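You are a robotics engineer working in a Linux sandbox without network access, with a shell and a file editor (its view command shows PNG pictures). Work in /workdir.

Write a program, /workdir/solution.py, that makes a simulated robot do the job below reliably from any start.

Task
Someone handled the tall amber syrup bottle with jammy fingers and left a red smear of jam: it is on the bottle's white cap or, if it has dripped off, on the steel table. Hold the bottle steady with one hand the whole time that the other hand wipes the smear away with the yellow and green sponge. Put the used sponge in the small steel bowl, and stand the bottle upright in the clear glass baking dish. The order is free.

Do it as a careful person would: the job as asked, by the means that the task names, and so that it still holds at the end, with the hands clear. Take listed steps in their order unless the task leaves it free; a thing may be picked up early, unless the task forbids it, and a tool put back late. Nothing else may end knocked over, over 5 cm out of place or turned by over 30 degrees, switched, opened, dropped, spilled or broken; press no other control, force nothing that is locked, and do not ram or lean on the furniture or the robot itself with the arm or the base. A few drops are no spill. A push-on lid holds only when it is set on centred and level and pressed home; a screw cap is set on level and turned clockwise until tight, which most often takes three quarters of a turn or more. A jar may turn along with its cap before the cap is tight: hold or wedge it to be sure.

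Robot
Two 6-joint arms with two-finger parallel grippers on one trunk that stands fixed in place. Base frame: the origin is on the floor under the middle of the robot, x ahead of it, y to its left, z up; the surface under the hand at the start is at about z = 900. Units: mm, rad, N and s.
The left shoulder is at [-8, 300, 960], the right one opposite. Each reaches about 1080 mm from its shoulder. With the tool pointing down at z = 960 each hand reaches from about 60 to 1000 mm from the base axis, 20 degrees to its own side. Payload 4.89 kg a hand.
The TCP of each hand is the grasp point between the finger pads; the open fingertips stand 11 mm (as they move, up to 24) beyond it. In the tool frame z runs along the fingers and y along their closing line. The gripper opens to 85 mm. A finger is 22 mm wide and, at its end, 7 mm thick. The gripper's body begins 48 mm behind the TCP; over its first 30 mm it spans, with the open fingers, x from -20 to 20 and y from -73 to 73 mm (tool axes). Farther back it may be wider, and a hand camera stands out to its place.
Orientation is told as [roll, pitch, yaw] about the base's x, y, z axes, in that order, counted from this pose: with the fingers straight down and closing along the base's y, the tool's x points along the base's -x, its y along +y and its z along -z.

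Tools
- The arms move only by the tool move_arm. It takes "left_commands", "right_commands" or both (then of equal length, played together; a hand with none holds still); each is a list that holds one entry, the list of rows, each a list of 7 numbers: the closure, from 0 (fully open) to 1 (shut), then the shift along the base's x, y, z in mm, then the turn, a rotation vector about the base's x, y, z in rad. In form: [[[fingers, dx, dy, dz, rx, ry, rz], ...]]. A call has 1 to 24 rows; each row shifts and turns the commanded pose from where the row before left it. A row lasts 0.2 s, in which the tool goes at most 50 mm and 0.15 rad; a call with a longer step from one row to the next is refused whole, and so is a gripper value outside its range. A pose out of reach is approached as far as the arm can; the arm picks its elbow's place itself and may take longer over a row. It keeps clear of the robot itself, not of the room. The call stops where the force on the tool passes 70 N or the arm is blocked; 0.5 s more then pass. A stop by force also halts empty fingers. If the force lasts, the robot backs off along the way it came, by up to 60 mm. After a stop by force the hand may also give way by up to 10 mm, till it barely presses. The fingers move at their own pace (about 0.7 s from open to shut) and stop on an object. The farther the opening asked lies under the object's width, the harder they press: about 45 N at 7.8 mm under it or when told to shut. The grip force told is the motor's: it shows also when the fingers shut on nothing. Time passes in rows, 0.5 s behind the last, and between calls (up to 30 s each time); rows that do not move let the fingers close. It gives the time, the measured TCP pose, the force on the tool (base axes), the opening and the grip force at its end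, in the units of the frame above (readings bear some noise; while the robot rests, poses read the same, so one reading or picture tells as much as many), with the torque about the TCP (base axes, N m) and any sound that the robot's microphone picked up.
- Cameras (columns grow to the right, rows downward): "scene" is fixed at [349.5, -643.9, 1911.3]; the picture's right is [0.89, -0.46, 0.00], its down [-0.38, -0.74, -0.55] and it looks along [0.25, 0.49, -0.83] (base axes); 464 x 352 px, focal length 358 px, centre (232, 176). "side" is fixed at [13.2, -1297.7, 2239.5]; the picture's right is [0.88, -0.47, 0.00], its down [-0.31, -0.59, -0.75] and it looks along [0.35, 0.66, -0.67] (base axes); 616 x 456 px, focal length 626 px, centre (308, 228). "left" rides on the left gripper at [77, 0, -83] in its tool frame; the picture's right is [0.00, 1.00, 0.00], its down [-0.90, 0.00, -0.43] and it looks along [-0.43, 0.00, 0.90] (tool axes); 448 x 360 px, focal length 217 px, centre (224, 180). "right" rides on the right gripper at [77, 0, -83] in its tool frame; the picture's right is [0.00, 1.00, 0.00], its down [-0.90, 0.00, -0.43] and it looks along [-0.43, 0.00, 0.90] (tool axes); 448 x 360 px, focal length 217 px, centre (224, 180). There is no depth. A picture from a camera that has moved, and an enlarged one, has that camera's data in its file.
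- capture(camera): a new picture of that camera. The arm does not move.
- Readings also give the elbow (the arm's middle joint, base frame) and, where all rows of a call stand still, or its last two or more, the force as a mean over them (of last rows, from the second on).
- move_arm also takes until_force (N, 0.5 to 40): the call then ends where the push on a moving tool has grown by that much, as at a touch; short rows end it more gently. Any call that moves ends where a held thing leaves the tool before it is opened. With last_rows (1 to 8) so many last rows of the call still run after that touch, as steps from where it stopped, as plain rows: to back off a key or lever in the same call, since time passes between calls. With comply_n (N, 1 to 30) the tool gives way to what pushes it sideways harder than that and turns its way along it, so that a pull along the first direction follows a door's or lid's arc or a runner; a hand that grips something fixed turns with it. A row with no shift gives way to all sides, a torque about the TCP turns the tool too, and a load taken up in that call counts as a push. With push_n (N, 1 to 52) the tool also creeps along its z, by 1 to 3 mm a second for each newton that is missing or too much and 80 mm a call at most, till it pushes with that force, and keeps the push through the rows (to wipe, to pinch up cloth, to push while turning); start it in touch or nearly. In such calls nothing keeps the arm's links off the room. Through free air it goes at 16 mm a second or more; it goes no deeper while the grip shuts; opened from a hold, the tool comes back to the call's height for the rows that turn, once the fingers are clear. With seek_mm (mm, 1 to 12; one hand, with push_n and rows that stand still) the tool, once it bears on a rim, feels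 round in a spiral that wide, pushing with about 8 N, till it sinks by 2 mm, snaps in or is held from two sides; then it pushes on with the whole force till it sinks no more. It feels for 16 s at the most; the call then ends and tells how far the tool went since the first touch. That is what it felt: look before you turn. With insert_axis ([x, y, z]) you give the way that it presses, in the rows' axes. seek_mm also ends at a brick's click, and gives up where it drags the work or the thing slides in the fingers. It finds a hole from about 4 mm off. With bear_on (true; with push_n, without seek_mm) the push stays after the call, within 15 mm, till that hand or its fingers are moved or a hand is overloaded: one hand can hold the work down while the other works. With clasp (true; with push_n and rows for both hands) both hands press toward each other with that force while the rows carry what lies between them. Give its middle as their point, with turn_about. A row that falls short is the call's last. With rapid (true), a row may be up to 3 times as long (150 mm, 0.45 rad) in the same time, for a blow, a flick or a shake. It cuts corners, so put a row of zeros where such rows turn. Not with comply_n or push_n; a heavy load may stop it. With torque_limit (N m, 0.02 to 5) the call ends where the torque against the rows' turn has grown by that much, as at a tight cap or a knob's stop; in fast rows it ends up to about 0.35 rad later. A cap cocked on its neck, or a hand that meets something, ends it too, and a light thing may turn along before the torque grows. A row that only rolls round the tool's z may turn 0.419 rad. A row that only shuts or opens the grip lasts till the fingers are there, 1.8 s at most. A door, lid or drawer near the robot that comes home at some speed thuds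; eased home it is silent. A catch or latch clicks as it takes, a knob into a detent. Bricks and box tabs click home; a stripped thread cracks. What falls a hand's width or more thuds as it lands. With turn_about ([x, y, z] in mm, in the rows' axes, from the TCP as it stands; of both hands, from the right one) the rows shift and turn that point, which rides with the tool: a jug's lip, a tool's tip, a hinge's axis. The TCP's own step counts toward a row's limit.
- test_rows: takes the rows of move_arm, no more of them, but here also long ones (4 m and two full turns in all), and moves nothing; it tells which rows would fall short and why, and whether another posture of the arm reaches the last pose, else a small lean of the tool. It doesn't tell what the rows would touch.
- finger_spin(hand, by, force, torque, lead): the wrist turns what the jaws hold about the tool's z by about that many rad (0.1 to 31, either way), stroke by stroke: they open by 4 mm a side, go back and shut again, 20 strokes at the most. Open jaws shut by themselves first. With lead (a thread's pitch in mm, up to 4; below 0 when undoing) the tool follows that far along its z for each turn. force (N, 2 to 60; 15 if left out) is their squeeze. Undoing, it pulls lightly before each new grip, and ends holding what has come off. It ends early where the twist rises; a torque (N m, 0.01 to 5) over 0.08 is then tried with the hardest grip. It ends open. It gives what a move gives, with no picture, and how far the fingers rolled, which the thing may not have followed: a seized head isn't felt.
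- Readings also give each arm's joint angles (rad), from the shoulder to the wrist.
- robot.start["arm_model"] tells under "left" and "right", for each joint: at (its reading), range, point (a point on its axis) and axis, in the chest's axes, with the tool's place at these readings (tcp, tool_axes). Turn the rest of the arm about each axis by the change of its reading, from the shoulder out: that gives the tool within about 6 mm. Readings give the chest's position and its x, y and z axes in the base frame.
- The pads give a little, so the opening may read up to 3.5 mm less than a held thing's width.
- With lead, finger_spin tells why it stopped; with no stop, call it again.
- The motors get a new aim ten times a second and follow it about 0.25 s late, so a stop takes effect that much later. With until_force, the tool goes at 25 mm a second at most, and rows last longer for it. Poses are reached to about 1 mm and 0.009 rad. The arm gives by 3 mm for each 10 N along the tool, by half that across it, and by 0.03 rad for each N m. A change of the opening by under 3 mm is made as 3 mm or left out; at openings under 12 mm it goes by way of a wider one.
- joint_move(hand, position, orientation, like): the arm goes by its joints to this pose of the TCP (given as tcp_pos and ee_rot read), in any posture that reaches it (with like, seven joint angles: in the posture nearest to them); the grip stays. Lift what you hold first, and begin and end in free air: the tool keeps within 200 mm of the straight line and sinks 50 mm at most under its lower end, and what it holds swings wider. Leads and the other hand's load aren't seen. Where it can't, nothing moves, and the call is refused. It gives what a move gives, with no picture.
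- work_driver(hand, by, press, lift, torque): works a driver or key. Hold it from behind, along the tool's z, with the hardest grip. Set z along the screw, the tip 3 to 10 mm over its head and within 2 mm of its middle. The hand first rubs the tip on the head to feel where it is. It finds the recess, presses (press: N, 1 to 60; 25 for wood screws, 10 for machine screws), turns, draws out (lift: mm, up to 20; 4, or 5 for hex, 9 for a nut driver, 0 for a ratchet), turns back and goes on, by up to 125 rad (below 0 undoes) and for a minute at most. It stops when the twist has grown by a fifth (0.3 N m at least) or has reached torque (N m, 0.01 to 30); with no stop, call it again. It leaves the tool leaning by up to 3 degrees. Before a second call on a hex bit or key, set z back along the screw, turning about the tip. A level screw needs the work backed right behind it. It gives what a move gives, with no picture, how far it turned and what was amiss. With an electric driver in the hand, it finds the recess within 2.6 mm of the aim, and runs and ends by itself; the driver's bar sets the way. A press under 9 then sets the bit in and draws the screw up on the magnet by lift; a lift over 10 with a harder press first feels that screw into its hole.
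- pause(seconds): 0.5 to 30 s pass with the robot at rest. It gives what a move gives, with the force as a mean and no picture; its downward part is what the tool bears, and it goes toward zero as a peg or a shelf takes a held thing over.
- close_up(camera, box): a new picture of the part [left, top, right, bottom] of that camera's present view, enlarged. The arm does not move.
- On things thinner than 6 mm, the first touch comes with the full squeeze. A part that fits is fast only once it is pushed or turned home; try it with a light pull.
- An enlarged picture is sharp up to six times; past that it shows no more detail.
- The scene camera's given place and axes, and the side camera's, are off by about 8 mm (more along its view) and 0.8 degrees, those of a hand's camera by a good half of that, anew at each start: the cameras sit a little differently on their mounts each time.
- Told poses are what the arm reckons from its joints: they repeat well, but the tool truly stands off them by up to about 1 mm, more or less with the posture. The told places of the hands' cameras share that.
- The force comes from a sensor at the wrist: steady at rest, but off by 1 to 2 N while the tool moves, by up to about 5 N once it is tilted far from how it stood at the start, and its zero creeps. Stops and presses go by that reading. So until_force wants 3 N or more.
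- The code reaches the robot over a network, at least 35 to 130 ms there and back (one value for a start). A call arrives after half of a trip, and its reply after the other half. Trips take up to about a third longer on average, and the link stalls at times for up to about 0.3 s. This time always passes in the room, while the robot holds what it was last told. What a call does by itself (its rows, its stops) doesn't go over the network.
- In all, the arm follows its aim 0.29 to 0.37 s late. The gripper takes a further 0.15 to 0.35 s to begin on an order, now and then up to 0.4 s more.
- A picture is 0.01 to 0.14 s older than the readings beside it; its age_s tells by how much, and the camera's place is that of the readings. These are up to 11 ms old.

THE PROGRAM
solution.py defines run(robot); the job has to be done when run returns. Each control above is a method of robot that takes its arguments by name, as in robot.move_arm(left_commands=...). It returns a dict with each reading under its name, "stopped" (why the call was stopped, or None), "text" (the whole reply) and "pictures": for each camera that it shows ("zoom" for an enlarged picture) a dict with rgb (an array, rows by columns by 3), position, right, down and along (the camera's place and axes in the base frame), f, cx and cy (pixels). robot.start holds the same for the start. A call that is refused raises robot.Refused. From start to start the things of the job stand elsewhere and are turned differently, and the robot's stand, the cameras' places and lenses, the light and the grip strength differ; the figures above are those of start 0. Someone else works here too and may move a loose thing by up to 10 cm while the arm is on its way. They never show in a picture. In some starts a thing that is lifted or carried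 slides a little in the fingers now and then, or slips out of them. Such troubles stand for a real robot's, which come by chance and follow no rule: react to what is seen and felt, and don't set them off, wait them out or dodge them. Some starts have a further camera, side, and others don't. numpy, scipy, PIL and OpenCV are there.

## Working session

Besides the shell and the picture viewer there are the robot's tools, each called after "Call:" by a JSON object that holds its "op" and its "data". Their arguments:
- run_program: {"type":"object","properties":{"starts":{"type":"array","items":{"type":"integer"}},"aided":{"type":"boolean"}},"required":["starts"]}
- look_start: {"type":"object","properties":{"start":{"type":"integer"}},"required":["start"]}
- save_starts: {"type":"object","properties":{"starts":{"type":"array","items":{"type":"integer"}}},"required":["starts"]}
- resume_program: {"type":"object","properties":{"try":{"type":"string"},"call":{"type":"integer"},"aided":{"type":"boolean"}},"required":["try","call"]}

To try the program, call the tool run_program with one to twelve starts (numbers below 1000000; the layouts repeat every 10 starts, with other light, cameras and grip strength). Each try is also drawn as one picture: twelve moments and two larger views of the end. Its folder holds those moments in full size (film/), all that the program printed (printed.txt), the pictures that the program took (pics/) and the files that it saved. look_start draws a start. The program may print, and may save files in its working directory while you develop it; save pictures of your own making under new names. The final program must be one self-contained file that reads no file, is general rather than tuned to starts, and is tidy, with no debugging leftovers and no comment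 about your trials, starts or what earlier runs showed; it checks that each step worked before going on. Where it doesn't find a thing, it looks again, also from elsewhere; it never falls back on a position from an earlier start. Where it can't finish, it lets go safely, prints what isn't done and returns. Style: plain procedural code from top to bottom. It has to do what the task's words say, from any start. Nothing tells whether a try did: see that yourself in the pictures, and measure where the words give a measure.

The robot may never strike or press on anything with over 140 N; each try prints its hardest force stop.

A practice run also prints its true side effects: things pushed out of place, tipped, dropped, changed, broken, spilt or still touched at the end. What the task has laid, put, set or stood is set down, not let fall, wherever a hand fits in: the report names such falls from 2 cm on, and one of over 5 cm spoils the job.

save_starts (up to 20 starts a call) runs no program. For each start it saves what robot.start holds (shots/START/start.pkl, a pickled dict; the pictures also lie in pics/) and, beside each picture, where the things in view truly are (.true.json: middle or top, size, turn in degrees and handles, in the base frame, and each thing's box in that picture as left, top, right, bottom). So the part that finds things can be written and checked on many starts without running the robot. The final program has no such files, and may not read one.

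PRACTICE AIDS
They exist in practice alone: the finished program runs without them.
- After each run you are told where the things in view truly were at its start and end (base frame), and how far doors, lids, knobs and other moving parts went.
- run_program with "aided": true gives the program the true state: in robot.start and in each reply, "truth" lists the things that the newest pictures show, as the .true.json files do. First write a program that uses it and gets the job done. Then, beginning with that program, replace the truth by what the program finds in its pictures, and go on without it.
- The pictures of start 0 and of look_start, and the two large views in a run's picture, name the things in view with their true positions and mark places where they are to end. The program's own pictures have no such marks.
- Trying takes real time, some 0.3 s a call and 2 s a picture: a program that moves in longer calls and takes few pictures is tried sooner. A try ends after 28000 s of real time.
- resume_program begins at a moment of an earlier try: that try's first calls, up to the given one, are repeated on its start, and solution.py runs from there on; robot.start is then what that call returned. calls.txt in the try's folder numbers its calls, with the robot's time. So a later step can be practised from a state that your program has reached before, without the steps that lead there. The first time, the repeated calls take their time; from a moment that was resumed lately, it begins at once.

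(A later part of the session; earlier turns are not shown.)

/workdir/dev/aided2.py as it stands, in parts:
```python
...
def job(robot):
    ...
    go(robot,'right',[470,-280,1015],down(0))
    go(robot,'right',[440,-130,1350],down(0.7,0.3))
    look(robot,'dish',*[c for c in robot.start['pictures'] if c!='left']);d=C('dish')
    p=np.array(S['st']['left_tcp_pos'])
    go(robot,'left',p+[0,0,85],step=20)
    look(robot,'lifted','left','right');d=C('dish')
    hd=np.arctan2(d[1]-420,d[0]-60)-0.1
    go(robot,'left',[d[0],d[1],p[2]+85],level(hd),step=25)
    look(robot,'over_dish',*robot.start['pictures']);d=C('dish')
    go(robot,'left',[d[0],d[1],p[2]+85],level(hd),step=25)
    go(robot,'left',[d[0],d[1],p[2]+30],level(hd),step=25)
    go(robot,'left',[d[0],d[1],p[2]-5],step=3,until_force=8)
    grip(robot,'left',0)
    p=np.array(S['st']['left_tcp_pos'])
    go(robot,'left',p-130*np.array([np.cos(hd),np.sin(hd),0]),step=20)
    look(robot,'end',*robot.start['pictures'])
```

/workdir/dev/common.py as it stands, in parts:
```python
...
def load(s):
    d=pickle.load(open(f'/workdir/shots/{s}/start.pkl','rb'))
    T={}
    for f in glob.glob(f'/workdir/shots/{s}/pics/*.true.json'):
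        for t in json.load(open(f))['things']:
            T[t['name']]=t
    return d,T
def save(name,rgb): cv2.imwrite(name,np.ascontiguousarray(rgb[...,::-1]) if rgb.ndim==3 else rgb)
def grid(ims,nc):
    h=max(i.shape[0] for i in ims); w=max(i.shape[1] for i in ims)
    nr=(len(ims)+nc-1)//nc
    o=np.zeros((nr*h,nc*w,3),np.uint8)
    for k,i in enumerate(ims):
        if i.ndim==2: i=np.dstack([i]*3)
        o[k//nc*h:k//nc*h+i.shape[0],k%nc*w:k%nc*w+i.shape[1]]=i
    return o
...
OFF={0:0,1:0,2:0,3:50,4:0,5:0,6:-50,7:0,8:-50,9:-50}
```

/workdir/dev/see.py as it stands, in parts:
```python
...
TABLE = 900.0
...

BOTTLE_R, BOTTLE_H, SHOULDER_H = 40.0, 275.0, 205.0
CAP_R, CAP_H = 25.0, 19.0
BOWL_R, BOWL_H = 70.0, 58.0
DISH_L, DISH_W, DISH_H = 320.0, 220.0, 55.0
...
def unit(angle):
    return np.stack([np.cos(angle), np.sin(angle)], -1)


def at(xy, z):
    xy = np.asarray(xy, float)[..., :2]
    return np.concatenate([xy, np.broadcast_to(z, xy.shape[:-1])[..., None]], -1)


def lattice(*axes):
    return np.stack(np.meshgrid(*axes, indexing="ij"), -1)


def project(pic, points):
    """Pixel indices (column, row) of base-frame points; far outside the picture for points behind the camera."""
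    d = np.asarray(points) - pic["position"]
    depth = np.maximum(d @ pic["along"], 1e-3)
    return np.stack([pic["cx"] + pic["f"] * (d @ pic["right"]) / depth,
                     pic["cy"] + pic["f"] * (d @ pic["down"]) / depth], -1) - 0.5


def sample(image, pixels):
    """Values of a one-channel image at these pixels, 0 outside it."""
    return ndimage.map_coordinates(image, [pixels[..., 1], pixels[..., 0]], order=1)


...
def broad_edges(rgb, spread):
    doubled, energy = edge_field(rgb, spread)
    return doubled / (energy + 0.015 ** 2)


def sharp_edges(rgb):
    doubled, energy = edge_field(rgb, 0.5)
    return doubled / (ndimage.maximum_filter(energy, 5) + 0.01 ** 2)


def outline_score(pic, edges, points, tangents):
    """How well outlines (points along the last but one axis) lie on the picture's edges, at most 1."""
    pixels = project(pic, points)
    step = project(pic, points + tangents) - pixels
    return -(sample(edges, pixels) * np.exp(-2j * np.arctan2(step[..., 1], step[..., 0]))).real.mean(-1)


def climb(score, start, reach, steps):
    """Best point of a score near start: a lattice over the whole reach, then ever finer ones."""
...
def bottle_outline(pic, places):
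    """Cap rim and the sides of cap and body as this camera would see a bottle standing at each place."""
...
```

View /workdir/dev/o.png

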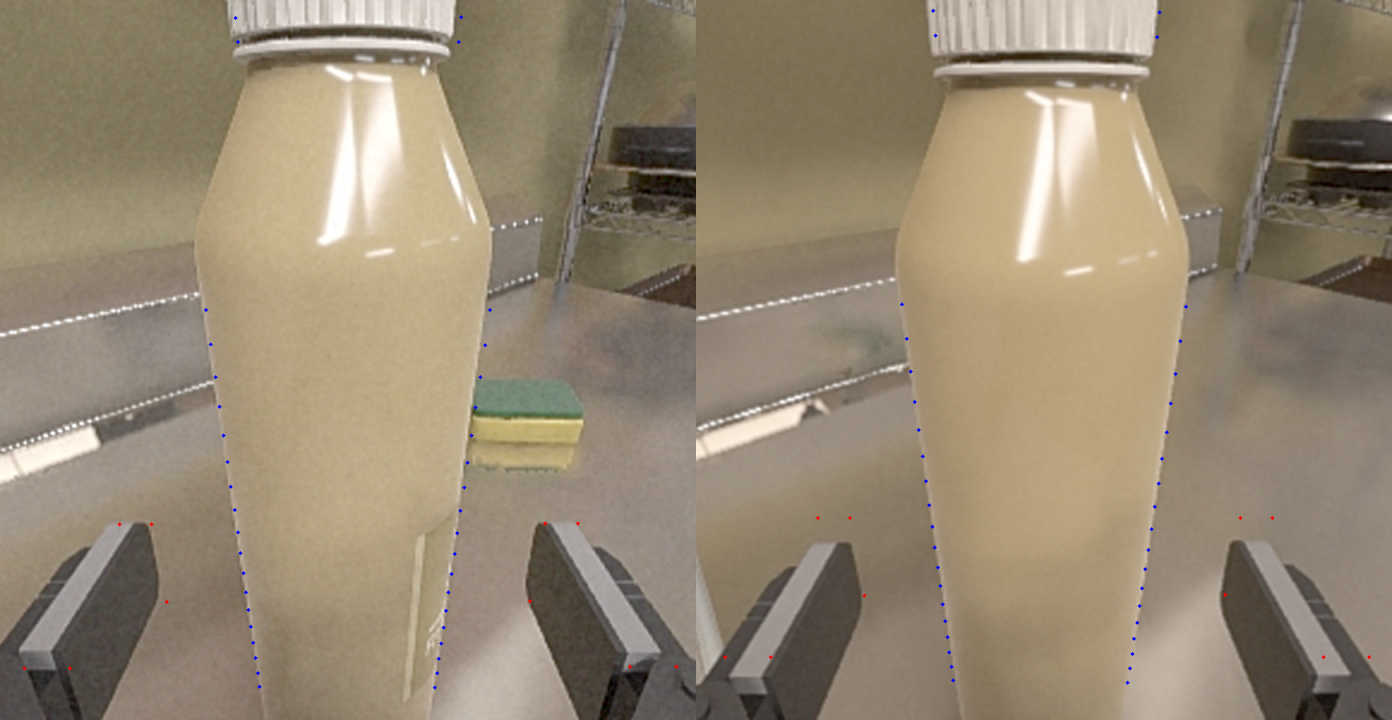

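```bash
cd /workdir/dev; sed -i 's/40.0, 275.0, 205.0/40.0, 275.0, 215.0/' see.py; cat >> see.py <<'E'


def camera_error(pic, tcp, axes, opening):
    """How far a hand camera truly stands from its told place, found from the finger pads in its picture."""
    half, points, tangents = opening / 2, [], []
    for a, b in (((11, half, 9), (11, half, -24)), ((11, half + 7, 9), (11, half + 7, -24)),
                 ((-11, half, 9), (-11, half, -24)), ((9, half, 11), (-9, half, 11)),
                 ((11, half + 1, 11), (11, half + 6, 11))):
        for mirror in ((1, 1, 1), (1, -1, 1)):
            points.append(np.linspace(a, b, 8) * mirror)
            tangents.append(np.tile(np.sign(np.subtract(b, a)), (8, 1)))
    points, tangents = tcp + np.vstack(points) @ axes.T, np.vstack(tangents) @ axes.T
    error = np.zeros(3)
    for edges, reach, steps in ((broad_edges(pic["rgb"], 1), 14, 19), (sharp_edges(pic["rgb"]), 4, 11)):
        error, score = climb(lambda e: outline_score(pic, edges, points - e[:, None], tangents), error, [reach] * 3, steps)
    return error, score


def fit_bottle(pic, near, reach):
    place = near
    for edges, reach in ((broad_edges(pic["rgb"], 1.5), reach), (sharp_edges(pic["rgb"]), 12)):
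        place, score = climb(lambda p: outline_score(pic, edges, *bottle_outline(pic, p)), place, [reach] * 2, 41)
    return place, score
E
cat >> common.py <<'E'
from scipy.spatial.transform import Rotation
def rot(st,h): return Rotation.from_euler('xyz',st[h+'_ee_rot']).as_matrix()@np.diag([-1.,1,-1])
def logs(pat='006_*'):
    for r in sorted(glob.glob('/workdir/runs/'+pat),key=lambda r:int(r.split('start')[-1])):
        yield int(r.split('start')[-1]),pickle.load(open(r+'/log.pkl','rb'))
np.set_printoptions(linewidth=200,precision=1,suppress=True)
E
cat > t2.py <<'E'
from common import *
from see import *
for s,L in logs():
  out=''
  for e in L:
    if e[0] in('bottle_hi','bottle_far','bottle_lo','bottle_near') and e[1]=='left':
        p=dict(e[2]);st=e[4];R=rot(st,'left');t=np.array(st['left_tcp_pos'])
        err,sc=camera_error(p,t,R,st['left_opening'])
        p['position']=p['position']+err
        b=np.array(e[3]['bottle']['centre'][:2])
        x,s2=fit_bottle(p,b+[20,10],40)
        d=R.T@np.r_[x-b,0]
        out+=f" | {R.T@err} {sc:.2f} lat {d[1]:4.1f} dep {d[2]:4.1f} {s2:.2f}"
  print(s,out)
E
time python3 t2.py
```

```text
1  | [-1.2  1.4 -0.8] 0.44 lat  2.2 dep -3.7 0.64 | [-1.4  1.1 -1. ] 0.43 lat  0.9 dep -3.1 0.38 | [-1.5  1.5 -1.4] 0.42 lat  0.5 dep -1.2 0.36 | [-1.2  1.4 -1.1] 0.45 lat  0.2 dep -0.4 0.35
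2  | [1.6 0.8 0.4] 0.46 lat -0.9 dep -4.6 0.63 | [1.7 0.3 0.1] 0.46 lat -0.8 dep -2.8 0.42 | [ 1.3  1.  -0.5] 0.47 lat -0.1 dep -1.2 0.38 | [ 1.9  0.9 -0.1] 0.47 lat -1.2 dep  2.8 0.34
3  | [-3.5  1.2 -1.6] 0.47 lat -1.1 dep -2.7 0.65 | [-3.1  1.5 -1.9] 0.44 lat -0.4 dep -2.7 0.37 | [-3.4  1.1 -1.3] 0.44 lat -0.5 dep -0.7 0.39 | [-3.6  1.  -1. ] 0.45 lat -0.5 dep  0.0 0.31
4  | [ 0.1  5.1 -2.8] 0.45 lat  1.0 dep  2.1 0.55 | [-1.7  4.9 -3.9] 0.41 lat  1.2 dep -1.9 0.38 | [-0.6  5.2 -4. ] 0.41 lat  0.9 dep -0.6 0.39 | [-0.8  5.  -4.4] 0.42 lat  0.6 dep -0.3 0.31
5  | [-5.   3.7  1.8] 0.46 lat -0.4 dep -2.4 0.68 | [-5.   3.5  1.8] 0.43 lat -0.2 dep -3.2 0.41 | [-5.4  3.3  1.4] 0.44 lat -0.2 dep -1.3 0.39 | [-4.8  3.3  1.3] 0.44 lat -1.2 dep  2.2 0.35
6  | [ 0.3 -1.1 -5.9] 0.47 lat  0.3 dep -2.4 0.58 | [-0.3 -1.  -7.1] 0.46 lat  1.7 dep  4.5 0.41 | [-0.4 -1.5 -7.2] 0.48 lat -0.3 dep -1.8 0.35 | [-0.8 -1.3 -7.4] 0.46 lat -0.4 dep  6.0 0.26
7  | [  6.5   2.9 -11.7] 0.44 lat  1.2 dep -3.6 0.66 | [  6.9   2.8 -11.4] 0.41 lat  0.6 dep -1.8 0.44 | [  6.8   3.2 -11.7] 0.40 lat  0.4 dep -1.5 0.36 | [  6.5   2.8 -11.8] 0.44 lat  0.2 dep -1.1 0.35
8  | [ 4.5  0.5 -0.2] 0.42 lat  1.9 dep  0.3 0.63 | [4.9 0.6 0.3] 0.41 lat  0.8 dep -1.3 0.39 | [ 4.9  1.  -0.3] 0.44 lat  0.9 dep  0.3 0.38 | [ 4.8  0.5 -0.6] 0.45 lat  0.5 dep  0.8 0.34
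9  | [ 6.8  1.2 -8.1] 0.43 lat  0.6 dep -3.4 0.69 | [ 7.   1.3 -8.5] 0.44 lat  0.8 dep -1.3 0.43 | [ 6.8  1.5 -7.9] 0.41 lat  0.3 dep -0.8 0.43 | [ 6.7  1.4 -8.6] 0.47 lat -0.1 dep -0.7 0.38
10  | [-1.4  5.4  3.6] 0.47 lat -1.2 dep -3.9 0.62 | [-1.2  5.4  3.5] 0.46 lat -0.8 dep -2.5 0.40 | [-1.4  5.8  3.1] 0.46 lat -0.3 dep -1.5 0.39 | [-1.6  5.6  3.2] 0.44 lat -0.2 dep -0.4 0.33
real	0m14.183s
user	0m13.316s
sys	0m0.950s
```

```bash
cd /workdir/dev; cat >> see.py <<'E'


CELL = 3.0
MAP = lattice(np.arange(150, 1050, CELL), np.arange(-800, 700, CELL))


def plan_edges(pic, z):
    """Edge field of the picture as laid onto the map at height z."""
    pixels = project(pic, at(MAP, z)).astype(np.float32)
    seen = sample(np.ones(pic["rgb"].shape[:2]), pixels) > 0.5
    flat = cv2.remap(pic["rgb"], pixels[..., 0], pixels[..., 1], cv2.INTER_LINEAR, borderMode=cv2.BORDER_REPLICATE)
    return broad_edges(flat, 1) * seen


def plan_score(edges, points):
    """For each cell of the map, how well this run of points about it lies on the edges."""
    step = np.gradient(points, axis=0)
    size = int(abs(points).max() / CELL) + 1
    stamp = np.zeros((2 * size + 1, 2 * size + 1), np.complex64)
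    cells = tuple((size - np.round(points / CELL).astype(int)).T)
    np.add.at(stamp, cells, -np.exp(-2j * np.arctan2(step[:, 0], step[:, 1])) / len(points))
    return fftconvolve(edges, stamp, "same").real


def agree(pics, maps):
    """Mean of the pictures' score maps, each allowed the error of its camera."""
    total = 0
    for pic, scores in zip(pics, maps):
        slack = 5 if pic["hand"] else 13
        loose = ndimage.maximum_filter(scores, slack, axes=(-2, -1))
        total = total + ndimage.uniform_filter(loose, slack, axes=(-2, -1))
    return total / len(pics)


def bottle_map(pic):
    places = MAP[::2, ::2]
    image = np.log(cv2.GaussianBlur(pic["rgb"], (0, 0), 1).astype(np.float32) + 5)
    amber = np.clip((image[..., 1] - image[..., 2] - np.median(image[..., 1] - image[..., 2]) - 0.1) / 0.15, 0, 1)
    colour = np.mean([sample(amber, project(pic, at(places, TABLE + h))) for h in np.linspace(20, SHOULDER_H, 8)], 0)
    scores, likely = np.zeros(colour.shape), colour > 0.4
    scores[likely] = outline_score(pic, broad_edges(pic["rgb"], 1), *bottle_outline(pic, places[likely]))
    return np.kron(scores * colour, np.ones((2, 2)))


def bowl_map(pic):
    return plan_score(plan_edges(pic, TABLE + BOWL_H), BOWL_R * unit(np.linspace(0, 2 * np.pi, 150)))


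def dish_sides(yaw):
    """The rim's four straight sides, about the dish's middle."""
    run = np.linspace(-1, 1, 90)[:, None]
    along, across = unit(yaw), unit(yaw + np.pi / 2)
    return ([s * across * DISH_W / 2 + run * along * (DISH_L / 2 - 20) for s in (-1, 1)]
            + [s * along * DISH_L / 2 + run * across * (DISH_W / 2 - 20) for s in (-1, 1)])


YAWS = np.radians(np.arange(0, 180, 4))


def dish_map(pic):
    edges = plan_edges(pic, TABLE + DISH_H)
    return np.array([np.mean([np.sqrt(np.maximum(plan_score(edges, side), 0)) for side in dish_sides(yaw)], 0) ** 2
                     for yaw in YAWS])
E
cat > t3.py <<'E'
from common import *
from see import *
import time,sys
def rep(tot,tr):
    m=tot if tot.ndim==2 else tot.max(0)
    i=np.unravel_index(m.argmax(),m.shape);far=np.linalg.norm(MAP-tr['centre'][:2],axis=-1)>60
    return f"{MAP[i]-tr['centre'][:2]} {m.max():.2f}/{m[far].max():.2f}"
for s,L in logs():
  t=time.time()
  P=[dict(e[2],hand=e[1] in('left','right')) for e in L if e[0]=='survey'];T=L[7][3]
  o=''
  for n,f in [('bottle',bottle_map),('bowl',bowl_map),('dish',dish_map)]:
    M=[f(p) for p in P]
    o+=f" | {n} {rep(agree(P[:3],M[:3]),T[n])} h {rep(agree(P[:2],M[:2]),T[n])}"
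  print(s,o,round(time.time()-t))
E
python3 t3.py
cat > t4.py <<'E'
from common import *
from see import *
import see
D={}
def add(n,p,X):
    u,v=np.round(project(p,X)).astype(int)
    if 2<u<445 and 2<v<(215 if n[0]!='!' else 350):
        c=np.median(p['rgb'][v-1:v+2,u-1:u+2].reshape(-1,3),0)+5.;D.setdefault(n,[]).append([np.log(c[0]/c[1]),np.log(c[1]/c[2]),c.mean()/100])
fits=[];bw=[];ln=[]
for s,L in logs():
  for e in L:
    if e[1] in('left','right') and e[0] in('survey','sponge','bottle_hi','start'):
        p=dict(e[2]);st=e[4];h=e[1];T=e[3]
        err,sc=camera_error(p,np.array(st[h+'_tcp_pos']),rot(st,h),85);p['position']=p['position']+err
        sp=np.array(T['sponge']['centre']);add('green',p,at(sp,932));add('amber',p,at(T['bottle']['centre'],1050));add('jam',p,at(T['bottle']['centre'],1177))
        if e[0]=='sponge':
            x=rot(st,h)[:,0];add('yellow',p,at(sp+45*x,912));add('yrefl',p,at(sp+45*x,890))
        for X in lattice(np.arange(260,460,40.),np.arange(-20,600,40.),[900.]).reshape(-1,3): add('table',p,X)
        ed=broad_edges(p['rgb'],0.7)
        if e[0]=='survey' and h=='left':
            d=T['dish'];yaw=np.radians(d['yaw'])
            def sc(v):
                o=[]
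                for see.DISH_L,see.DISH_W,z in v:
                    S=dish_sides(yaw);o.append(outline_score(p,ed,at(np.vstack(S)+d['centre'][:2],z),at(np.vstack([np.gradient(q,axis=0) for q in S]),0)))
                return np.array(o)
            fits.append(climb(sc,[318,218,953],[8,8,6],5)[0])
        if e[0]=='survey' and h=='right':
            a=np.linspace(0,6.28,60)
            bw.append(climb(lambda v:outline_score(p,ed,at(T['bowl']['centre'][:2]+v[:,:1,None]*unit(a),v[:,1:]),at(unit(a+1.571),0)),[70,957],[5,6],9)[0])
        if e[0] in('survey','start','bottle_hi'):
            G=lattice(np.arange(150,1050,3.)+OFF[s%10],np.arange(880,1060,3.),np.arange(-400,400,20.))[...,[0,2,1]]
            ln.append(outline_score(p,ed,G,np.array([0,1.,0])))
np.set_printoptions(precision=2)
for n,v in D.items(): print(n,len(v),*np.percentile(v,[0,5,50,95,100],axis=0).T)
print(np.median(fits,0),np.median(bw,0))
m=np.mean(ln,0)
for i,j in zip(*np.nonzero((m==ndimage.maximum_filter(m,9))&(m>0.17))): print(150+3*i,880+3*j,round(m[i,j],2),end='; ')
print('edge',150+3*m[:50,7].argmax(),m[:50,7].max())
E
python3 t4.py
```

```text
1  | bottle [0. 2.] 0.65/0.19 h [ 0. -1.] 0.64/0.28 | bowl [2. 3.] 0.51/0.35 h [2. 0.] 0.66/0.33 | dish [4. 2.] 0.83/0.46 h [7. 2.] 0.79/0.43 10
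2  | bottle [ 2. -4.] 0.60/0.27 h [ -1. -10.] 0.56/0.41 | bowl [ 0. -5.] 0.48/0.33 h [-6. -8.] 0.57/0.35 | dish [ -2. -14.] 0.56/0.45 h [-14. -35.] 0.55/0.50 9
3  | bottle [2. 3.] 0.58/0.23 h [5. 9.] 0.63/0.35 | bowl [ 3. 15.] 0.47/0.33 h [ 3. 15.] 0.53/0.32 | dish [2. 6.] 0.79/0.48 h [2. 9.] 0.76/0.46 11
4  | bottle [-1. -1.] 0.66/0.20 h [-4. -7.] 0.63/0.27 | bowl [ 1. -1.] 0.55/0.31 h [ 7. -7.] 0.52/0.31 | dish [ -2. -10.] 0.72/0.38 h [  4. -13.] 0.62/0.38 7
5  | bottle [ 0. -5.] 0.65/0.17 h [12.  1.] 0.63/0.25 | bowl [12. -2.] 0.40/0.35 h [12. -2.] 0.59/0.33 | dish [ 3. -5.] 0.72/0.41 h [27. -8.] 0.69/0.43 9
6  | bottle [0. 5.] 0.63/0.22 h [0. 2.] 0.59/0.30 | bowl [6. 7.] 0.58/0.38 h [3. 7.] 0.59/0.40 | dish [-5. -3.] 0.81/0.38 h [-5. -3.] 0.77/0.43 7
7  | bottle [-6.  5.] 0.67/0.20 h [-9.  2.] 0.68/0.28 | bowl [-7.  4.] 0.67/0.43 h [-10.   4.] 0.69/0.43 | dish [-11.  -2.] 0.78/0.50 h [-17.   1.] 0.76/0.56 8
8  | bottle [2. 3.] 0.62/0.28 h [-1.  3.] 0.57/0.39 | bowl [ 0. -1.] 0.47/0.33 h [ -6. -10.] 0.39/0.35 | dish [  3. -10.] 0.66/0.37 h [  3. -25.] 0.61/0.39 10
9  | bottle [8. 0.] 0.67/0.22 h [5. 0.] 0.68/0.31 | bowl [11. -8.] 0.51/0.31 h [11. -8.] 0.77/0.36 | dish [ 1. -6.] 0.64/0.33 h [  1. -12.] 0.48/0.35 7
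10  | bottle [ 6. -2.] 0.60/0.27 h [12.  4.] 0.62/0.35 | bowl [21.  0.] 0.50/0.35 h [21.  0.] 0.75/0.40 | dish [12. -7.] 0.65/0.40 h [21. -7.] 0.61/0.43 8
amber 33 [0.15 0.15 0.19 0.23 0.24] [0.36 0.36 0.39 0.42 0.43] [0.78 0.89 1.13 1.39 1.51]
table 1903 [0.05 0.09 0.15 0.24 0.31] [0.   0.11 0.17 0.26 0.37] [0.35 0.84 1.12 1.6  2.19]
green 46 [-0.58 -0.55 -0.44  0.    0.22] [0.09 0.3  0.41 0.47 0.51] [0.44 0.49 0.64 0.94 1.94]
jam 28 [0.61 0.68 0.99 1.13 1.14] [0.02 0.03 0.08 0.14 0.15] [0.52 0.54 0.7  0.87 1.08]
yellow 10 [-0.39 -0.39 -0.21  0.12  0.14] [0.43 0.43 0.54 0.62 0.63] [0.28 0.3  0.47 1.15 1.44]
yrefl 10 [0.12 0.13 0.17 0.2  0.21] [0.48 0.52 0.63 0.67 0.69] [0.41 0.44 0.74 1.16 1.31]
[322.89 220.89 953.17] [ 74.38 960.42]
183 880 0.18; 219 886 0.3; 516 880 0.26; 831 898 0.31; 849 880 0.31; 897 919 0.65; 909 1009 0.67; 921 898 0.66; 945 880 0.66; 993 1033 0.47; 1023 1018 0.47; edge 222 0.27333202179554755
```

```bash
cd /workdir/dev; python3 -c "
from common import *
ims=[]
for s,L in logs():
  if s in (2,8,9):
    for e in L:
        if (e[0],e[1]) in [('survey','left'),('survey','right'),('dish','right')]: ims.append(e[2]['rgb'][20:260])
save('o.png',grid(ims,3))"
```

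```text
(no output)
```

View /workdir/dev/o.png

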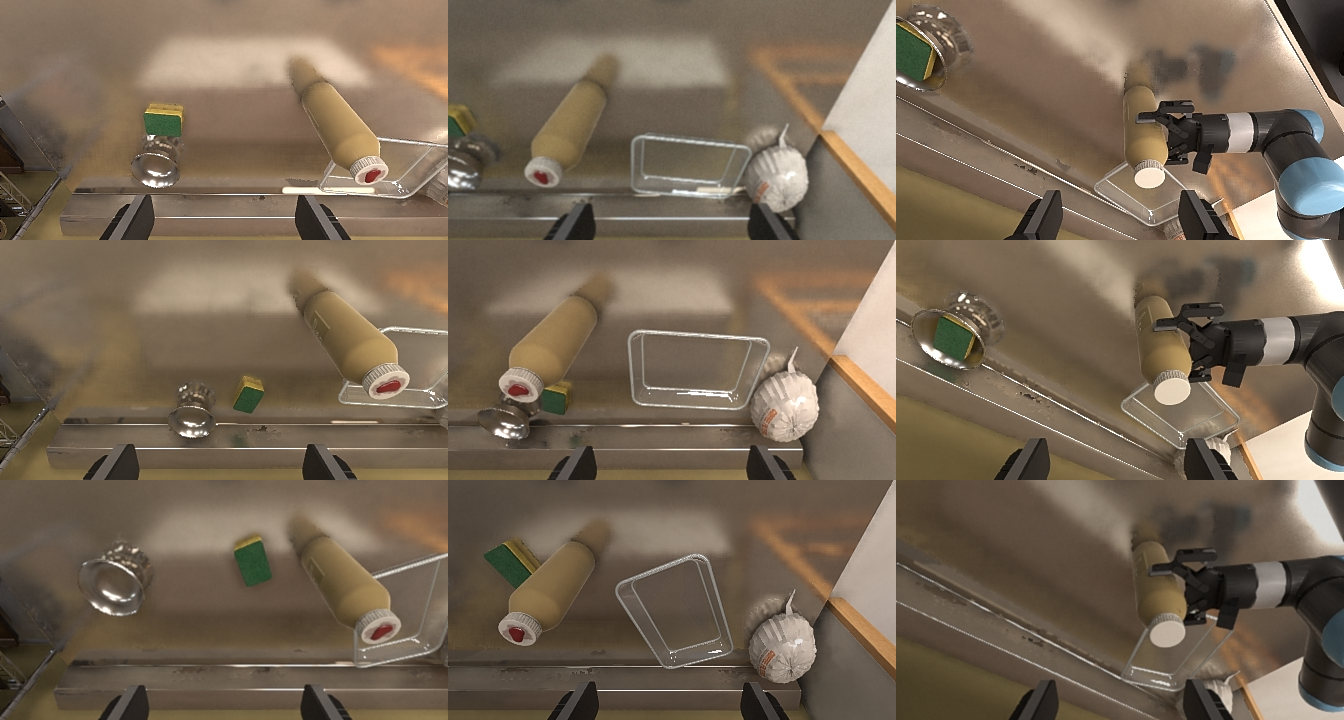

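```bash
cd /workdir/dev; cat > see.py <<'E'
"""Wipe the jam away while the syrup bottle is held, put the sponge in the bowl and stand the bottle in the dish.

The left hand, held level, takes the bottle round its body. The right hand, pointing down, works the sponge.
Things are found by laying their known outlines and colours over the pictures. Units: mm, rad and N.
"""
import cv2
import numpy as np
from scipy import ndimage
from scipy.signal import fftconvolve
from scipy.spatial.transform import Rotation

UP = np.array([0.0, 0.0, 1.0])

# Sizes of the things; heights count from the table.
BOTTLE_R, BOTTLE_H, SHOULDER_H = 40.0, 275.0, 215.0
CAP_R, CAP_H, NECK_R, NECK_H = 25.0, 19.0, 22.0, 247.0
BOWL_R, BOWL_H, BOWL_SEAT = 70.0, 58.0, 21.0
DISH_L, DISH_W, DISH_H, DISH_FLOOR = 321.0, 221.0, 54.0, 3.5
SPONGE_LIES = np.array([[90.0, 60.0, 32.0], [90.0, 32.0, 60.0], [60.0, 32.0, 90.0]])  # flat, on a side, on an end

# The furniture; depths count from the splashback, which is looked for at each start.
TABLE, TABLE_DEPTH, SPLASHBACK_H, HANDLES_DEPTH = 900.0, 690.0, 106.0, 275.0

# The map of the table on which things are sought.
CELL = 3.0
MAP = np.stack(np.meshgrid(np.arange(120, 1020, CELL), np.arange(-800, 700, CELL), indexing="ij"), -1)
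DISH_YAWS = np.radians(np.arange(0, 180, 4))


# ---------------------------------------------------------------- geometry

def unit(angle):
    return np.stack([np.cos(angle), np.sin(angle)], -1)


def at(places, z):
    places = np.asarray(places, float)[..., :2]
    return np.concatenate([places, np.broadcast_to(z, places.shape[:-1])[..., None]], -1)


def apart(a, b):
    return np.linalg.norm(np.asarray(a)[..., :2] - np.asarray(b)[..., :2], axis=-1)


def lattice(*axes):
    return np.stack(np.meshgrid(*axes, indexing="ij"), -1)


def outside_dish(places, dish):
    """How far places lie outside the rim of the dish (x, y, yaw); below 0 inside it."""
    offsets = np.asarray(places)[..., :2] - dish[:2]
    return np.maximum(abs(offsets @ unit(dish[2])) - DISH_L / 2, abs(offsets @ unit(dish[2] + np.pi / 2)) - DISH_W / 2)


def climb(score, start, reach, steps):
    """Best point of a score near start, and its value: a lattice over the whole reach, then two finer ones."""
    best = np.array(start, float)
    for count in (steps, 7, 7):
        tries = best + lattice(*[np.linspace(-reach, reach, count)] * len(best)).reshape(-1, len(best))
        values = score(tries)
        best, reach = tries[values.argmax()], reach * 2 / (count - 1)
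    return best, values.max()


# ---------------------------------------------------------------- pictures

def project(pic, points):
    """Array indices (column, row) of base-frame points; far outside the picture for points behind the camera."""
    offsets = np.asarray(points) - pic["position"]
    depth = np.maximum(offsets @ pic["along"], 1e-3)
    return np.stack([pic["cx"] + pic["f"] * (offsets @ pic["right"]) / depth,
                     pic["cy"] + pic["f"] * (offsets @ pic["down"]) / depth], -1) - 0.5


def sample(pic, image, points):
    """Values of a one-channel image of this picture where it shows the points; 0 outside it."""
    pixels = project(pic, points)
    return ndimage.map_coordinates(image * np.float32(1), [pixels[..., 1], pixels[..., 0]], order=1)


def tints(pic):
    """Logarithms of red over green and of green over blue."""
    red, green, blue = np.log(cv2.GaussianBlur(pic["rgb"].astype(np.float32), (0, 0), 0.8) + 5).transpose(2, 0, 1)
    return red - green, green - blue


def jam_pixels(pic):
    red, yellow = tints(pic)
    return (red - np.maximum(yellow, 0) > 0.33) & (pic["rgb"][..., 0] > 40)


def sponge_pixels(pic):
    """The green and the yellow pixels, judged against the picture's own colour cast."""
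    red, yellow = tints(pic)
    lit = pic["rgb"][..., 1] > 25
    return lit & (red < np.median(red) - 0.3) & (yellow > np.median(yellow)), lit & (yellow > np.median(yellow) + 0.33)


def edge_field(rgb, spread):
    """The squared complex gradient (twice the edge's angle) and its energy, both smoothed."""
    image = cv2.GaussianBlur(np.log(rgb.astype(np.float32) + 20), (0, 0), 0.8)
    slope = cv2.Sobel(image, -1, 1, 0, scale=1 / 8) + 1j * cv2.Sobel(image, -1, 0, 1, scale=1 / 8)
    return [ndimage.gaussian_filter(part.mean(2), spread) for part in (slope ** 2, abs(slope) ** 2)]


def broad_edges(rgb, spread=1.0):
    doubled, energy = edge_field(rgb, spread)
    return doubled / (energy + 0.015 ** 2)


def sharp_edges(rgb):
    doubled, energy = edge_field(rgb, 0.5)
    return doubled / (ndimage.maximum_filter(energy, 5) + 0.01 ** 2)


def outline_score(pic, edges, points, tangents):
    """How well outlines (their points along the last axis but one) lie on the picture's edges; 1 at best."""
    step = project(pic, points + tangents) - project(pic, points)
    return -(sample(pic, edges, points) * np.exp(-2j * np.arctan2(step[..., 1], step[..., 0]))).real.mean(-1)


def ring_outline(places, radius, z, count):
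    angles = np.linspace(0, 2 * np.pi, count, endpoint=False)
    return at(places[:, None] + radius * unit(angles), z), at(unit(angles + np.pi / 2), 0)


def bottle_outline(pic, places):
    """The cap's rim and the sides of cap and body, as this camera would see a bottle standing at each place."""
    heights = np.tile(np.r_[np.linspace(30, SHOULDER_H - 5, 18), BOTTLE_H - np.linspace(3, CAP_H - 3, 4)], 2)
    radii = np.where(heights < SHOULDER_H, BOTTLE_R, CAP_R)
    away = pic["position"][:2] - places[:, None]
    graze = np.arccos(radii / np.maximum(np.linalg.norm(away, axis=-1), radii)) * np.repeat([-1, 1], len(radii) // 2)
    sides = places[:, None] + radii[:, None] * unit(np.arctan2(away[..., 1], away[..., 0]) + graze)
    rim, tangents = ring_outline(places, CAP_R, TABLE + BOTTLE_H, 20)
    return np.concatenate([rim, at(sides, TABLE + heights)], 1), np.vstack([tangents, np.tile(UP, (len(radii), 1))])


def camera_error(pic, tcp, axes):
    """How far a hand's camera stands from its told place (tool axes), from the open finger pads in its picture."""
    points, tangents = [], []
    for a, b in (((11, 42.5, 9), (11, 42.5, -24)), ((11, 49.5, 9), (11, 49.5, -24)), ((-11, 42.5, 9), (-11, 42.5, -24)),
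                 ((9, 42.5, 11), (-9, 42.5, 11)), ((11, 43.5, 11), (11, 48.5, 11))):
        for mirror in ((1, 1, 1), (1, -1, 1)):
            points.append(np.linspace(a, b, 8) * mirror)
            tangents.append(np.tile(np.sign(np.subtract(b, a)), (8, 1)))
    points, tangents, error = np.vstack(points), np.vstack(tangents) @ axes.T, np.zeros(3)
    for edges, reach, steps in ((broad_edges(pic["rgb"]), 20, 27), (sharp_edges(pic["rgb"]), 4, 11)):
        error, _ = climb(lambda e: outline_score(pic, edges, tcp + (points - e[:, None]) @ axes.T, tangents),
                         error, reach, steps)
    return error


def fit_bottle(pic, place, reach):
    """The bottle's place, and how well it fits, in a hand camera's picture from near by."""
    for edges, reach in ((broad_edges(pic["rgb"], 1.5), reach), (sharp_edges(pic["rgb"]), 12)):
        place, score = climb(lambda p: outline_score(pic, edges, *bottle_outline(pic, p)), place, reach, 41)
    return place, score


def fit_ring(pic, place, reach, radius, z):
    edges = broad_edges(pic["rgb"], 2.0)
    return climb(lambda p: outline_score(pic, edges, *ring_outline(p, radius, z, 72)), place, reach, int(reach) + 21)


def fit_splashback(pics):
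    """The x of the splashback, from its two bright lines and the table's front edge."""
    xs, total = np.arange(800, 1030, 2.0), 0
    for pic in pics:
        edges = broad_edges(pic["rgb"])
        for depth, height in ((TABLE_DEPTH, 0), (0, 6), (0, SPLASHBACK_H)):
            line = at(lattice(xs - depth, np.arange(-500, 500, 10.0)), TABLE + height)
            total = total + outline_score(pic, edges, line, np.array([0.0, 1.0, 0.0]))
    return xs[ndimage.gaussian_filter1d(total, 2).argmax()]


def fit_sponge(pic, place, floor):
    """Middle, yaw and (length, width, height) of the sponge near this place in a picture from above, or None."""
    top, eye = floor + SPONGE_LIES[0, 2], pic["position"]
    span = np.arange(-170, 171, 1.0)
    places = place[:2] + lattice(span, span)
    green, yellow = sponge_pixels(pic)
    for pixels, least in ((green, 3500), (green | yellow, 2500)):
        labels, count = ndimage.label(ndimage.median_filter(sample(pic, pixels, at(places, top)), 7) > 0.5)
        blobs = [places[labels == k + 1] for k in range(count)]
        for blob in sorted([b for b in blobs if least < len(b) < 11000], key=lambda b: apart(b.mean(0), place)):
            _, sides, degrees = cv2.minAreaRect(blob.astype(np.float32))
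            if len(blob) < 0.75 * sides[0] * sides[1] or not 70 < max(sides) < 145:
                continue
            yaw = np.radians(degrees) + (np.pi / 2 if sides[0] < sides[1] else 0)
            scales = (eye[2] - floor - SPONGE_LIES[:, 2]) / (eye[2] - top)
            lie = 0 if pixels is green else abs(SPONGE_LIES[:, 1] / scales - min(sides)).argmin()
            # The sides and their mirror image widen the blob toward the camera, so only its far edges count.
            axes = unit(np.array([yaw, yaw + np.pi / 2]))
            spread = (blob - eye[:2]) * scales[lie] @ axes.T
            half = SPONGE_LIES[lie, :2] / 2
            middle = np.where(spread.mean(0) > 0, spread.max(0) - half, spread.min(0) + half)
            return eye[:2] + middle @ axes, yaw, SPONGE_LIES[lie]
    return None


def neck_height(pic, axis):
    """The z of the held bottle's neck, where amber meets the white cap, or None if the cap is out of view."""
    toward = (pic["position"][:2] - axis[:2]) / apart(pic["position"], axis)
    heights = axis[2] + np.arange(-20, 100, 1.0)
    across = np.linspace(-12, 12, 13)[:, None] * [-toward[1], toward[0]]
    front = at(np.broadcast_to(axis[:2] + NECK_R * toward + across, (len(heights), 13, 2)), heights[:, None])
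    seen = project(pic, front)[..., 1].min(1) > 0
    heights, amber = heights[seen], np.percentile(sample(pic, tints(pic)[1], front[seen]), 80, axis=1)
    white = ndimage.binary_opening(amber < np.percentile(amber, 90) - 0.2, np.ones(4))
    return heights[white.argmax()] if white.any() else None


# ---------------------------------------------------------------- maps of where a thing may be

def plan_edges(pic, z):
    """Edges of the picture as laid on the map at height z, without the long lines of the furniture."""
    pixels = project(pic, at(MAP, z)).astype(np.float32)
    seen = sample(pic, np.ones(pic["rgb"].shape[:2]), at(MAP, z)) > 0.5
    flat = cv2.remap(pic["rgb"], pixels[..., 0], pixels[..., 1], cv2.INTER_LINEAR, borderMode=cv2.BORDER_REPLICATE)
    edges = broad_edges(flat) * seen
    return edges - np.minimum(ndimage.grey_closing(ndimage.uniform_filter1d(edges.real, 9, 1), (1, 130)), 0)


def plan_score(edges, runs):
    """For each cell, how well an outline about it lies on the edges. Each of its runs of points has to do its part."""
    roots = []
    for points in runs:
        step, size = np.gradient(points, axis=0), int(abs(points).max() / CELL) + 1
        stamp = np.zeros((2 * size + 1, 2 * size + 1), np.complex64)
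        np.add.at(stamp, tuple((size - np.round(points / CELL).astype(int)).T),
                  -np.exp(-2j * np.arctan2(step[:, 0], step[:, 1])) / len(points))
        roots.append(np.sqrt(np.maximum(fftconvolve(edges, stamp, "same").real, 0)))
    return np.mean(roots, 0) ** 2


def bottle_map(pic):
    places, yellow = MAP[::2, ::2], tints(pic)[1]
    amber = np.clip((yellow - np.median(yellow) - 0.08) / 0.12, 0, 1)
    colour = np.mean([sample(pic, amber, at(places, TABLE + h)) for h in np.linspace(20, SHOULDER_H, 8)], 0)
    scores, likely = np.zeros(colour.shape), colour > 0.4
    scores[likely] = outline_score(pic, broad_edges(pic["rgb"]), *bottle_outline(pic, places[likely]))
    return np.kron(np.maximum(scores, 0) * colour, np.ones((2, 2)))


def bowl_map(pic):
    return plan_score(plan_edges(pic, TABLE + BOWL_H), np.split(BOWL_R * unit(np.linspace(0, 2 * np.pi, 160)), 8))


def dish_map(pic):
    """One map for each of DISH_YAWS."""
    edges, run, maps = plan_edges(pic, TABLE + DISH_H), np.linspace(-1, 1, 90)[:, None], []
    for yaw in DISH_YAWS:
        along, across = unit(yaw) * DISH_L / 2, unit(yaw + np.pi / 2) * DISH_W / 2
        maps.append(plan_score(edges, [s * a + 0.85 * run * b for a, b in ((along, across), (across, along))
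                                       for s in (-1, 1)]))
    return np.array(maps)


def sponge_map(pic):
    """Green counts in full, yellow only beside some green."""
    green, yellow = [sample(pic, pixels, at(MAP, TABLE + 30)) for pixels in sponge_pixels(pic)]
    beside = np.clip(ndimage.uniform_filter(green, 45) / 0.005, 0.3, 0.8)
    return ndimage.gaussian_filter(np.maximum(green, yellow * beside), 20 / CELL)


def agree(pics, thing_map):
    """The pictures' maps joined, each allowed the error of its camera."""
    total = 0
    for pic in pics:
        slack = 3 if pic["on_hand"] else 11
        loose = ndimage.maximum_filter(thing_map(pic), slack, axes=(-2, -1))
        total = total + ndimage.uniform_filter(loose ** 2, slack, axes=(-2, -1)) * (1 if pic["on_hand"] else 0.6)
    return np.sqrt(np.maximum(total, 0))
E
cat > t5.py <<'E'
from common import *
from see import *
import time,sys
def rep(tot,tr,wall,m0):
    m=(tot if tot.ndim==2 else tot.max(0))*((MAP[...,0]>wall-690)&(MAP[...,0]<wall-m0))
    i=np.unravel_index(m.argmax(),m.shape);far=np.linalg.norm(MAP-tr['centre'][:2],axis=-1)>(60 if m0>20 else 100)
    return f"{apart(MAP[i],tr['centre']):2.0f} {m.max()*100:3.0f}/{m[far].max()*100:2.0f}"
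for s,L in logs():
  E={}
  for e in L:
    if e[0]=='survey' and e[1] in('left','right'): E[e[1]]=camera_error(e[2],np.array(e[4][e[1]+'_tcp_pos']),rot(e[4],e[1]))
  def G(tag,cams):
    o=[]
    for e in L:
        if e[0]==tag and e[1] in cams:
            p=dict(e[2],on_hand=e[1] in E);T=e[3];p['st']=e[4]
            if p['on_hand']: p['position']=p['position']+rot(e[4],e[1])@E[e[1]]
            o.append(p)
    return o,T
  H=('left','right');A=H+('scene',)
  wall=fit_splashback(G('start',H)[0]+G('survey',H)[0]);o=f'{s} w{wall-OFF[s%10]:.0f}'
  for tag,cams,n,f,m0 in [('survey',A,'bottle',bottle_map,30),('survey',A,'bowl',bowl_map,55),('survey',A,'dish',dish_map,95),('survey',A,'sponge',sponge_map,15),('bowl_hi',A,'bowl',bowl_map,55),('over_dish',A[1:],'dish',dish_map,95)]:
    P,T=G(tag,cams);o+=f" |{n[:3]} {rep(agree(P,f),T[n],wall,m0)}"
  P,T=G('bowl',H);x,sc=fit_ring(P[0],np.array(T['bowl']['centre'][:2])+10,40,BOWL_R,TABLE+BOWL_H);o+=f" |ring {apart(x,T['bowl']['centre']):.0f} {sc:.2f}"
  for tag in('survey','sponge'):
    P,T=G(tag,('right',));r=fit_sponge(P[0],np.array(T['sponge']['centre']),900);o+=f" |sp {r and r[0]-T['sponge']['centre'][:2]}"
  P,T=G('lifted',('left',));z=neck_height(P[0],np.array(P[0]['st']['left_tcp_pos']));o+=f" |neck {z and round(z-T['bottle']['foot_top_z'][0])}"
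  print(o)
E
time python3 t5.py
```

```text
1 w916 |bot  4 120/43 |bow  6  74/43 |dis  8 120/74 |spo  9 143/53 |bow 11  51/41 |dis  6  85/53 |ring 3 0.46 |sp [ 3.9 -0. ] |sp [2.2 3.2] |neck None
2 w914 |bot  2 122/55 |bow  9  62/50 |dis  8 103/55 |spo  6 115/51 |bow 32  42/36 |dis 399  37/37 |ring 4 0.48 |sp [ 0.9 -2.9] |sp [0.1 0.1] |neck 254
3 w912 |bot  4 103/51 |bow 11  61/44 |dis  7 118/81 |spo 14 140/55 |bow 510  56/56 |dis 10  70/53 |ring 1 0.29 |sp [-1.6  1.5] |sp [-1.9  0.6] |neck None
4 w912 |bot  1 117/43 |bow  8  80/40 |dis  7 117/64 |spo  4 142/20 |bow 505  59/59 |dis 10  65/39 |ring 1 0.52 |sp [4.7 1.7] |sp [2.2 4.5] |neck None
5 w912 |bot  6 123/40 |bow  8  74/55 |dis  6 121/70 |spo  7 113/26 |bow 580  45/45 |dis  6  80/45 |ring 11 0.36 |sp [-4.4  0.9] |sp [0.6 1.8] |neck None
6 w914 |bot  4 127/44 |bow  9  90/50 |dis  4 127/60 |spo 19 132/55 |bow 34  40/37 |dis  8  69/49 |ring 6 0.45 |sp [ 3.5 -0.4] |sp [3.2 1.5] |neck None
7 w910 |bot  6 122/40 |bow  1 100/57 |dis  6 116/78 |spo 10 147/20 |bow  4  53/43 |dis 17  85/62 |ring 1 0.36 |sp [-3.1  4.7] |sp [-3.5  1.6] |neck 265
8 w904 |bot  3 119/60 |bow  6  83/45 |dis  7 104/71 |spo 14 138/44 |bow 462  50/50 |dis 13  75/51 |ring 6 0.48 |sp [-12.4  -3.7] |sp [-2.9 -1.1] |neck None
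9 w916 |bot  2 127/46 |bow  9  92/45 |dis  5 111/55 |spo  4 139/39 |bow 11  96/47 |dis 14  84/52 |ring 5 0.40 |sp [-0.9  0.5] |sp [-1.   1.5] |neck None
10 w918 |bot  3 114/51 |bow 15  91/50 |dis 13 101/56 |spo  3 137/39 |bow 12  94/40 |dis 12  85/45 |ring 2 0.42 |sp [4.1 0.7] |sp [2.5 1.1] |neck None
real	1m46.361s
user	1m42.579s
sys	0m3.801s
```

```bash
cd /workdir/dev; cat >> common.py <<'E'
def calibrated(L):
    import see
    E={};out=[]
    for e in L:
        if e[0]=='survey' and e[1] in('left','right'): E[e[1]]=see.camera_error(e[2],np.array(e[4][e[1]+'_tcp_pos']),rot(e[4],e[1]))
    for e in L:
        p=dict(e[2],on_hand=e[1] in E,tag=e[0],cam=e[1],T=e[3],st=e[4])
        if p['on_hand']: p['position']=p['position']+rot(e[4],e[1])@E[e[1]]
        out.append(p)
    return out
E
cat > t6.py <<'E'
from common import *
from see import *
fits=[]
for s,L in list(logs())+list(logs('004*')):
  o=f'{s}'
  for p in calibrated(L):
    T=p['T'];w=np.array(T['bowl']['centre'][:2])
    if p['tag'] in('bowl','in_bowl'):
        o+=' | '+' '.join(f"{apart(x,w):.0f}/{100*sc:.0f}" for x,sc in [fit_ring(p,w,20,r,958) for r in (66,68,70,72)])
    if p['tag'] in('sponge_held',): o+=f" false {fit_ring(p,np.array(p['st']['right_tcp_pos'][:2]),110,70,958)[1]:.2f}"
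    if p['tag']=='survey' and p['cam']=='right':
        m=bowl_map(p)*(MAP[...,0]<860+OFF[s%10]);f=m*(apart(MAP,w)>60);o+=f" {m.max():.2f} 2nd {f.max():.2f} {MAP[np.unravel_index(f.argmax(),f.shape)]}"
    if p['tag']=='lifted' and p['cam']=='left' and s in(0,2,7):
        axis=np.array(p['st']['left_tcp_pos']);toward=(p['position'][:2]-axis[:2])/apart(p['position'],axis);h=np.arange(215,280,4.)
        print('   ',(100*sample(p,ndimage.median_filter(tints(p)[1],(1,21)),at(np.tile(axis[:2]+22*toward,(len(h),1)),h+T['bottle']['foot_top_z'][0]))).astype(int),neck_height(p,axis)-T['bottle']['foot_top_z'][0])
  print(o)
E
python3 t6.py
```

```text
1 0.57 2nd 0.36 [600. 223.] false 0.34 | 12/33 1/40 3/46 6/49 | 9/65 2/63 3/68 1/68
    [40 41 41 41 41 40 41 41 41 40  8  7  7  7  7  7 35] 254.4000000000001
2 0.51 2nd 0.40 [750. 190.] false 0.34 | 1/39 2/46 4/48 2/49 | 10/63 1/66 3/67 4/66
3 0.49 2nd 0.39 [735. 241.] false 0.35 | 6/29 1/29 1/29 2/28 | 5/43 1/42 2/42 3/40
4 0.54 2nd 0.34 [777. 253.] false 0.37 | 12/55 8/52 1/52 1/51 | 11/53 9/51 4/49 4/48
5 0.65 2nd 0.34 [573. 232.] false 0.33 | 12/38 12/37 11/36 8/36 | 12/42 9/41 7/41 7/40
6 0.75 2nd 0.39 [693. 214.] false 0.26 | 8/32 4/39 6/45 6/47 | 8/64 2/60 1/64 1/65
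    [48 50 48 46 40 39 40 41 40 39 40 40  7  8  8  9  7] 264.79999999999995
7 0.67 2nd 0.46 [714.  82.] false 0.32 | 6/37 3/36 1/36 2/35 | 8/39 4/39 1/38 2/38
8 0.49 2nd 0.35 [639. 175.] false 0.27 | 10/37 8/45 6/48 4/47 | 4/65 3/71 6/72 5/69
9 0.68 2nd 0.42 [651. 217.] false 0.30 | 7/42 6/42 4/40 2/39 | 10/58 1/62 2/64 4/62
10 0.71 2nd 0.37 [753. -32.] false 0.33 | 9/36 7/39 2/42 2/43 | 10/63 3/57 1/62 2/65
    [44 43 42 41 40 39 38 32 15  8 47 48  8  9  0  0  0] 259.79999999999995
0 0.67 2nd 0.40 [762. 262.] false 0.36 | 9/49 7/48 5/46 2/45 | 9/73 8/70 1/66 2/68
```

```bash
cd /workdir/dev; cat > t7.py <<'E'
from common import *
from see import *
def fit_bowl(pic, place, reach, spread=1.5):
    green, yellow = sponge_pixels(pic)
    blocked = ndimage.binary_opening(green | (pic["rgb"].max(2) < 0.5 * np.median(pic["rgb"][:150].max(2))), np.ones((9, 9)))
    edges = broad_edges(pic["rgb"], spread) * ~ndimage.maximum_filter(blocked, 25)
    def score(places):
        points, tangents = ring_outline(places, 71, TABLE + BOWL_H, 96)
        arcs = outline_score(pic, edges, points.reshape(-1, 12, 8, 3), tangents.reshape(12, 8, 3))
        return np.sort(arcs, 1)[:, -6:].mean(1)
    return climb(score, place, reach, int(reach * 0.6) + 15)
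ims=[]
for s,L in list(logs())+list(logs('004*')):
  o=f'{s}'
  for p in calibrated(L):
    T=p['T'];w=np.array(T['bowl']['centre'][:2])
    if p['tag'] in('bowl','in_bowl'):
        x,sc=fit_bowl(p,w+13,110);o+=f" | {apart(x,w):.0f}/{100*sc:.0f}"
        if s in(3,5,7,9) and p['tag']=='bowl':
            im=p['rgb'].copy()
            for uv in project(p,ring_outline(w[None],71,958,24)[0][0]): cv2.circle(im,tuple(np.round(uv).astype(int)),1,(255,0,0),-1)
            ims.append(im[40:300,70:380])
    if p['tag'] in('sponge_held',): o+=f" false {fit_bowl(p,np.array(p['st']['right_tcp_pos'][:2]),110)[1]:.2f}"
  print(o)
save('o.png',grid(ims,4))
E
python3 t7.py
```

```text
1 false 0.29 | 2/86 | 2/91
2 false 0.37 | 3/87 | 3/86
3 false 0.29 | 1/57 | 3/77
4 false 0.36 | 3/86 | 4/76
5 false 0.39 | 10/70 | 7/76
6 false 0.38 | 2/84 | 1/89
7 false 0.33 | 1/72 | 1/77
8 false 0.40 | 5/91 | 5/93
9 false 0.31 | 5/67 | 2/85
10 false 0.31 | 3/85 | 0/88
0 false 0.24 | 4/88 | 3/86
```

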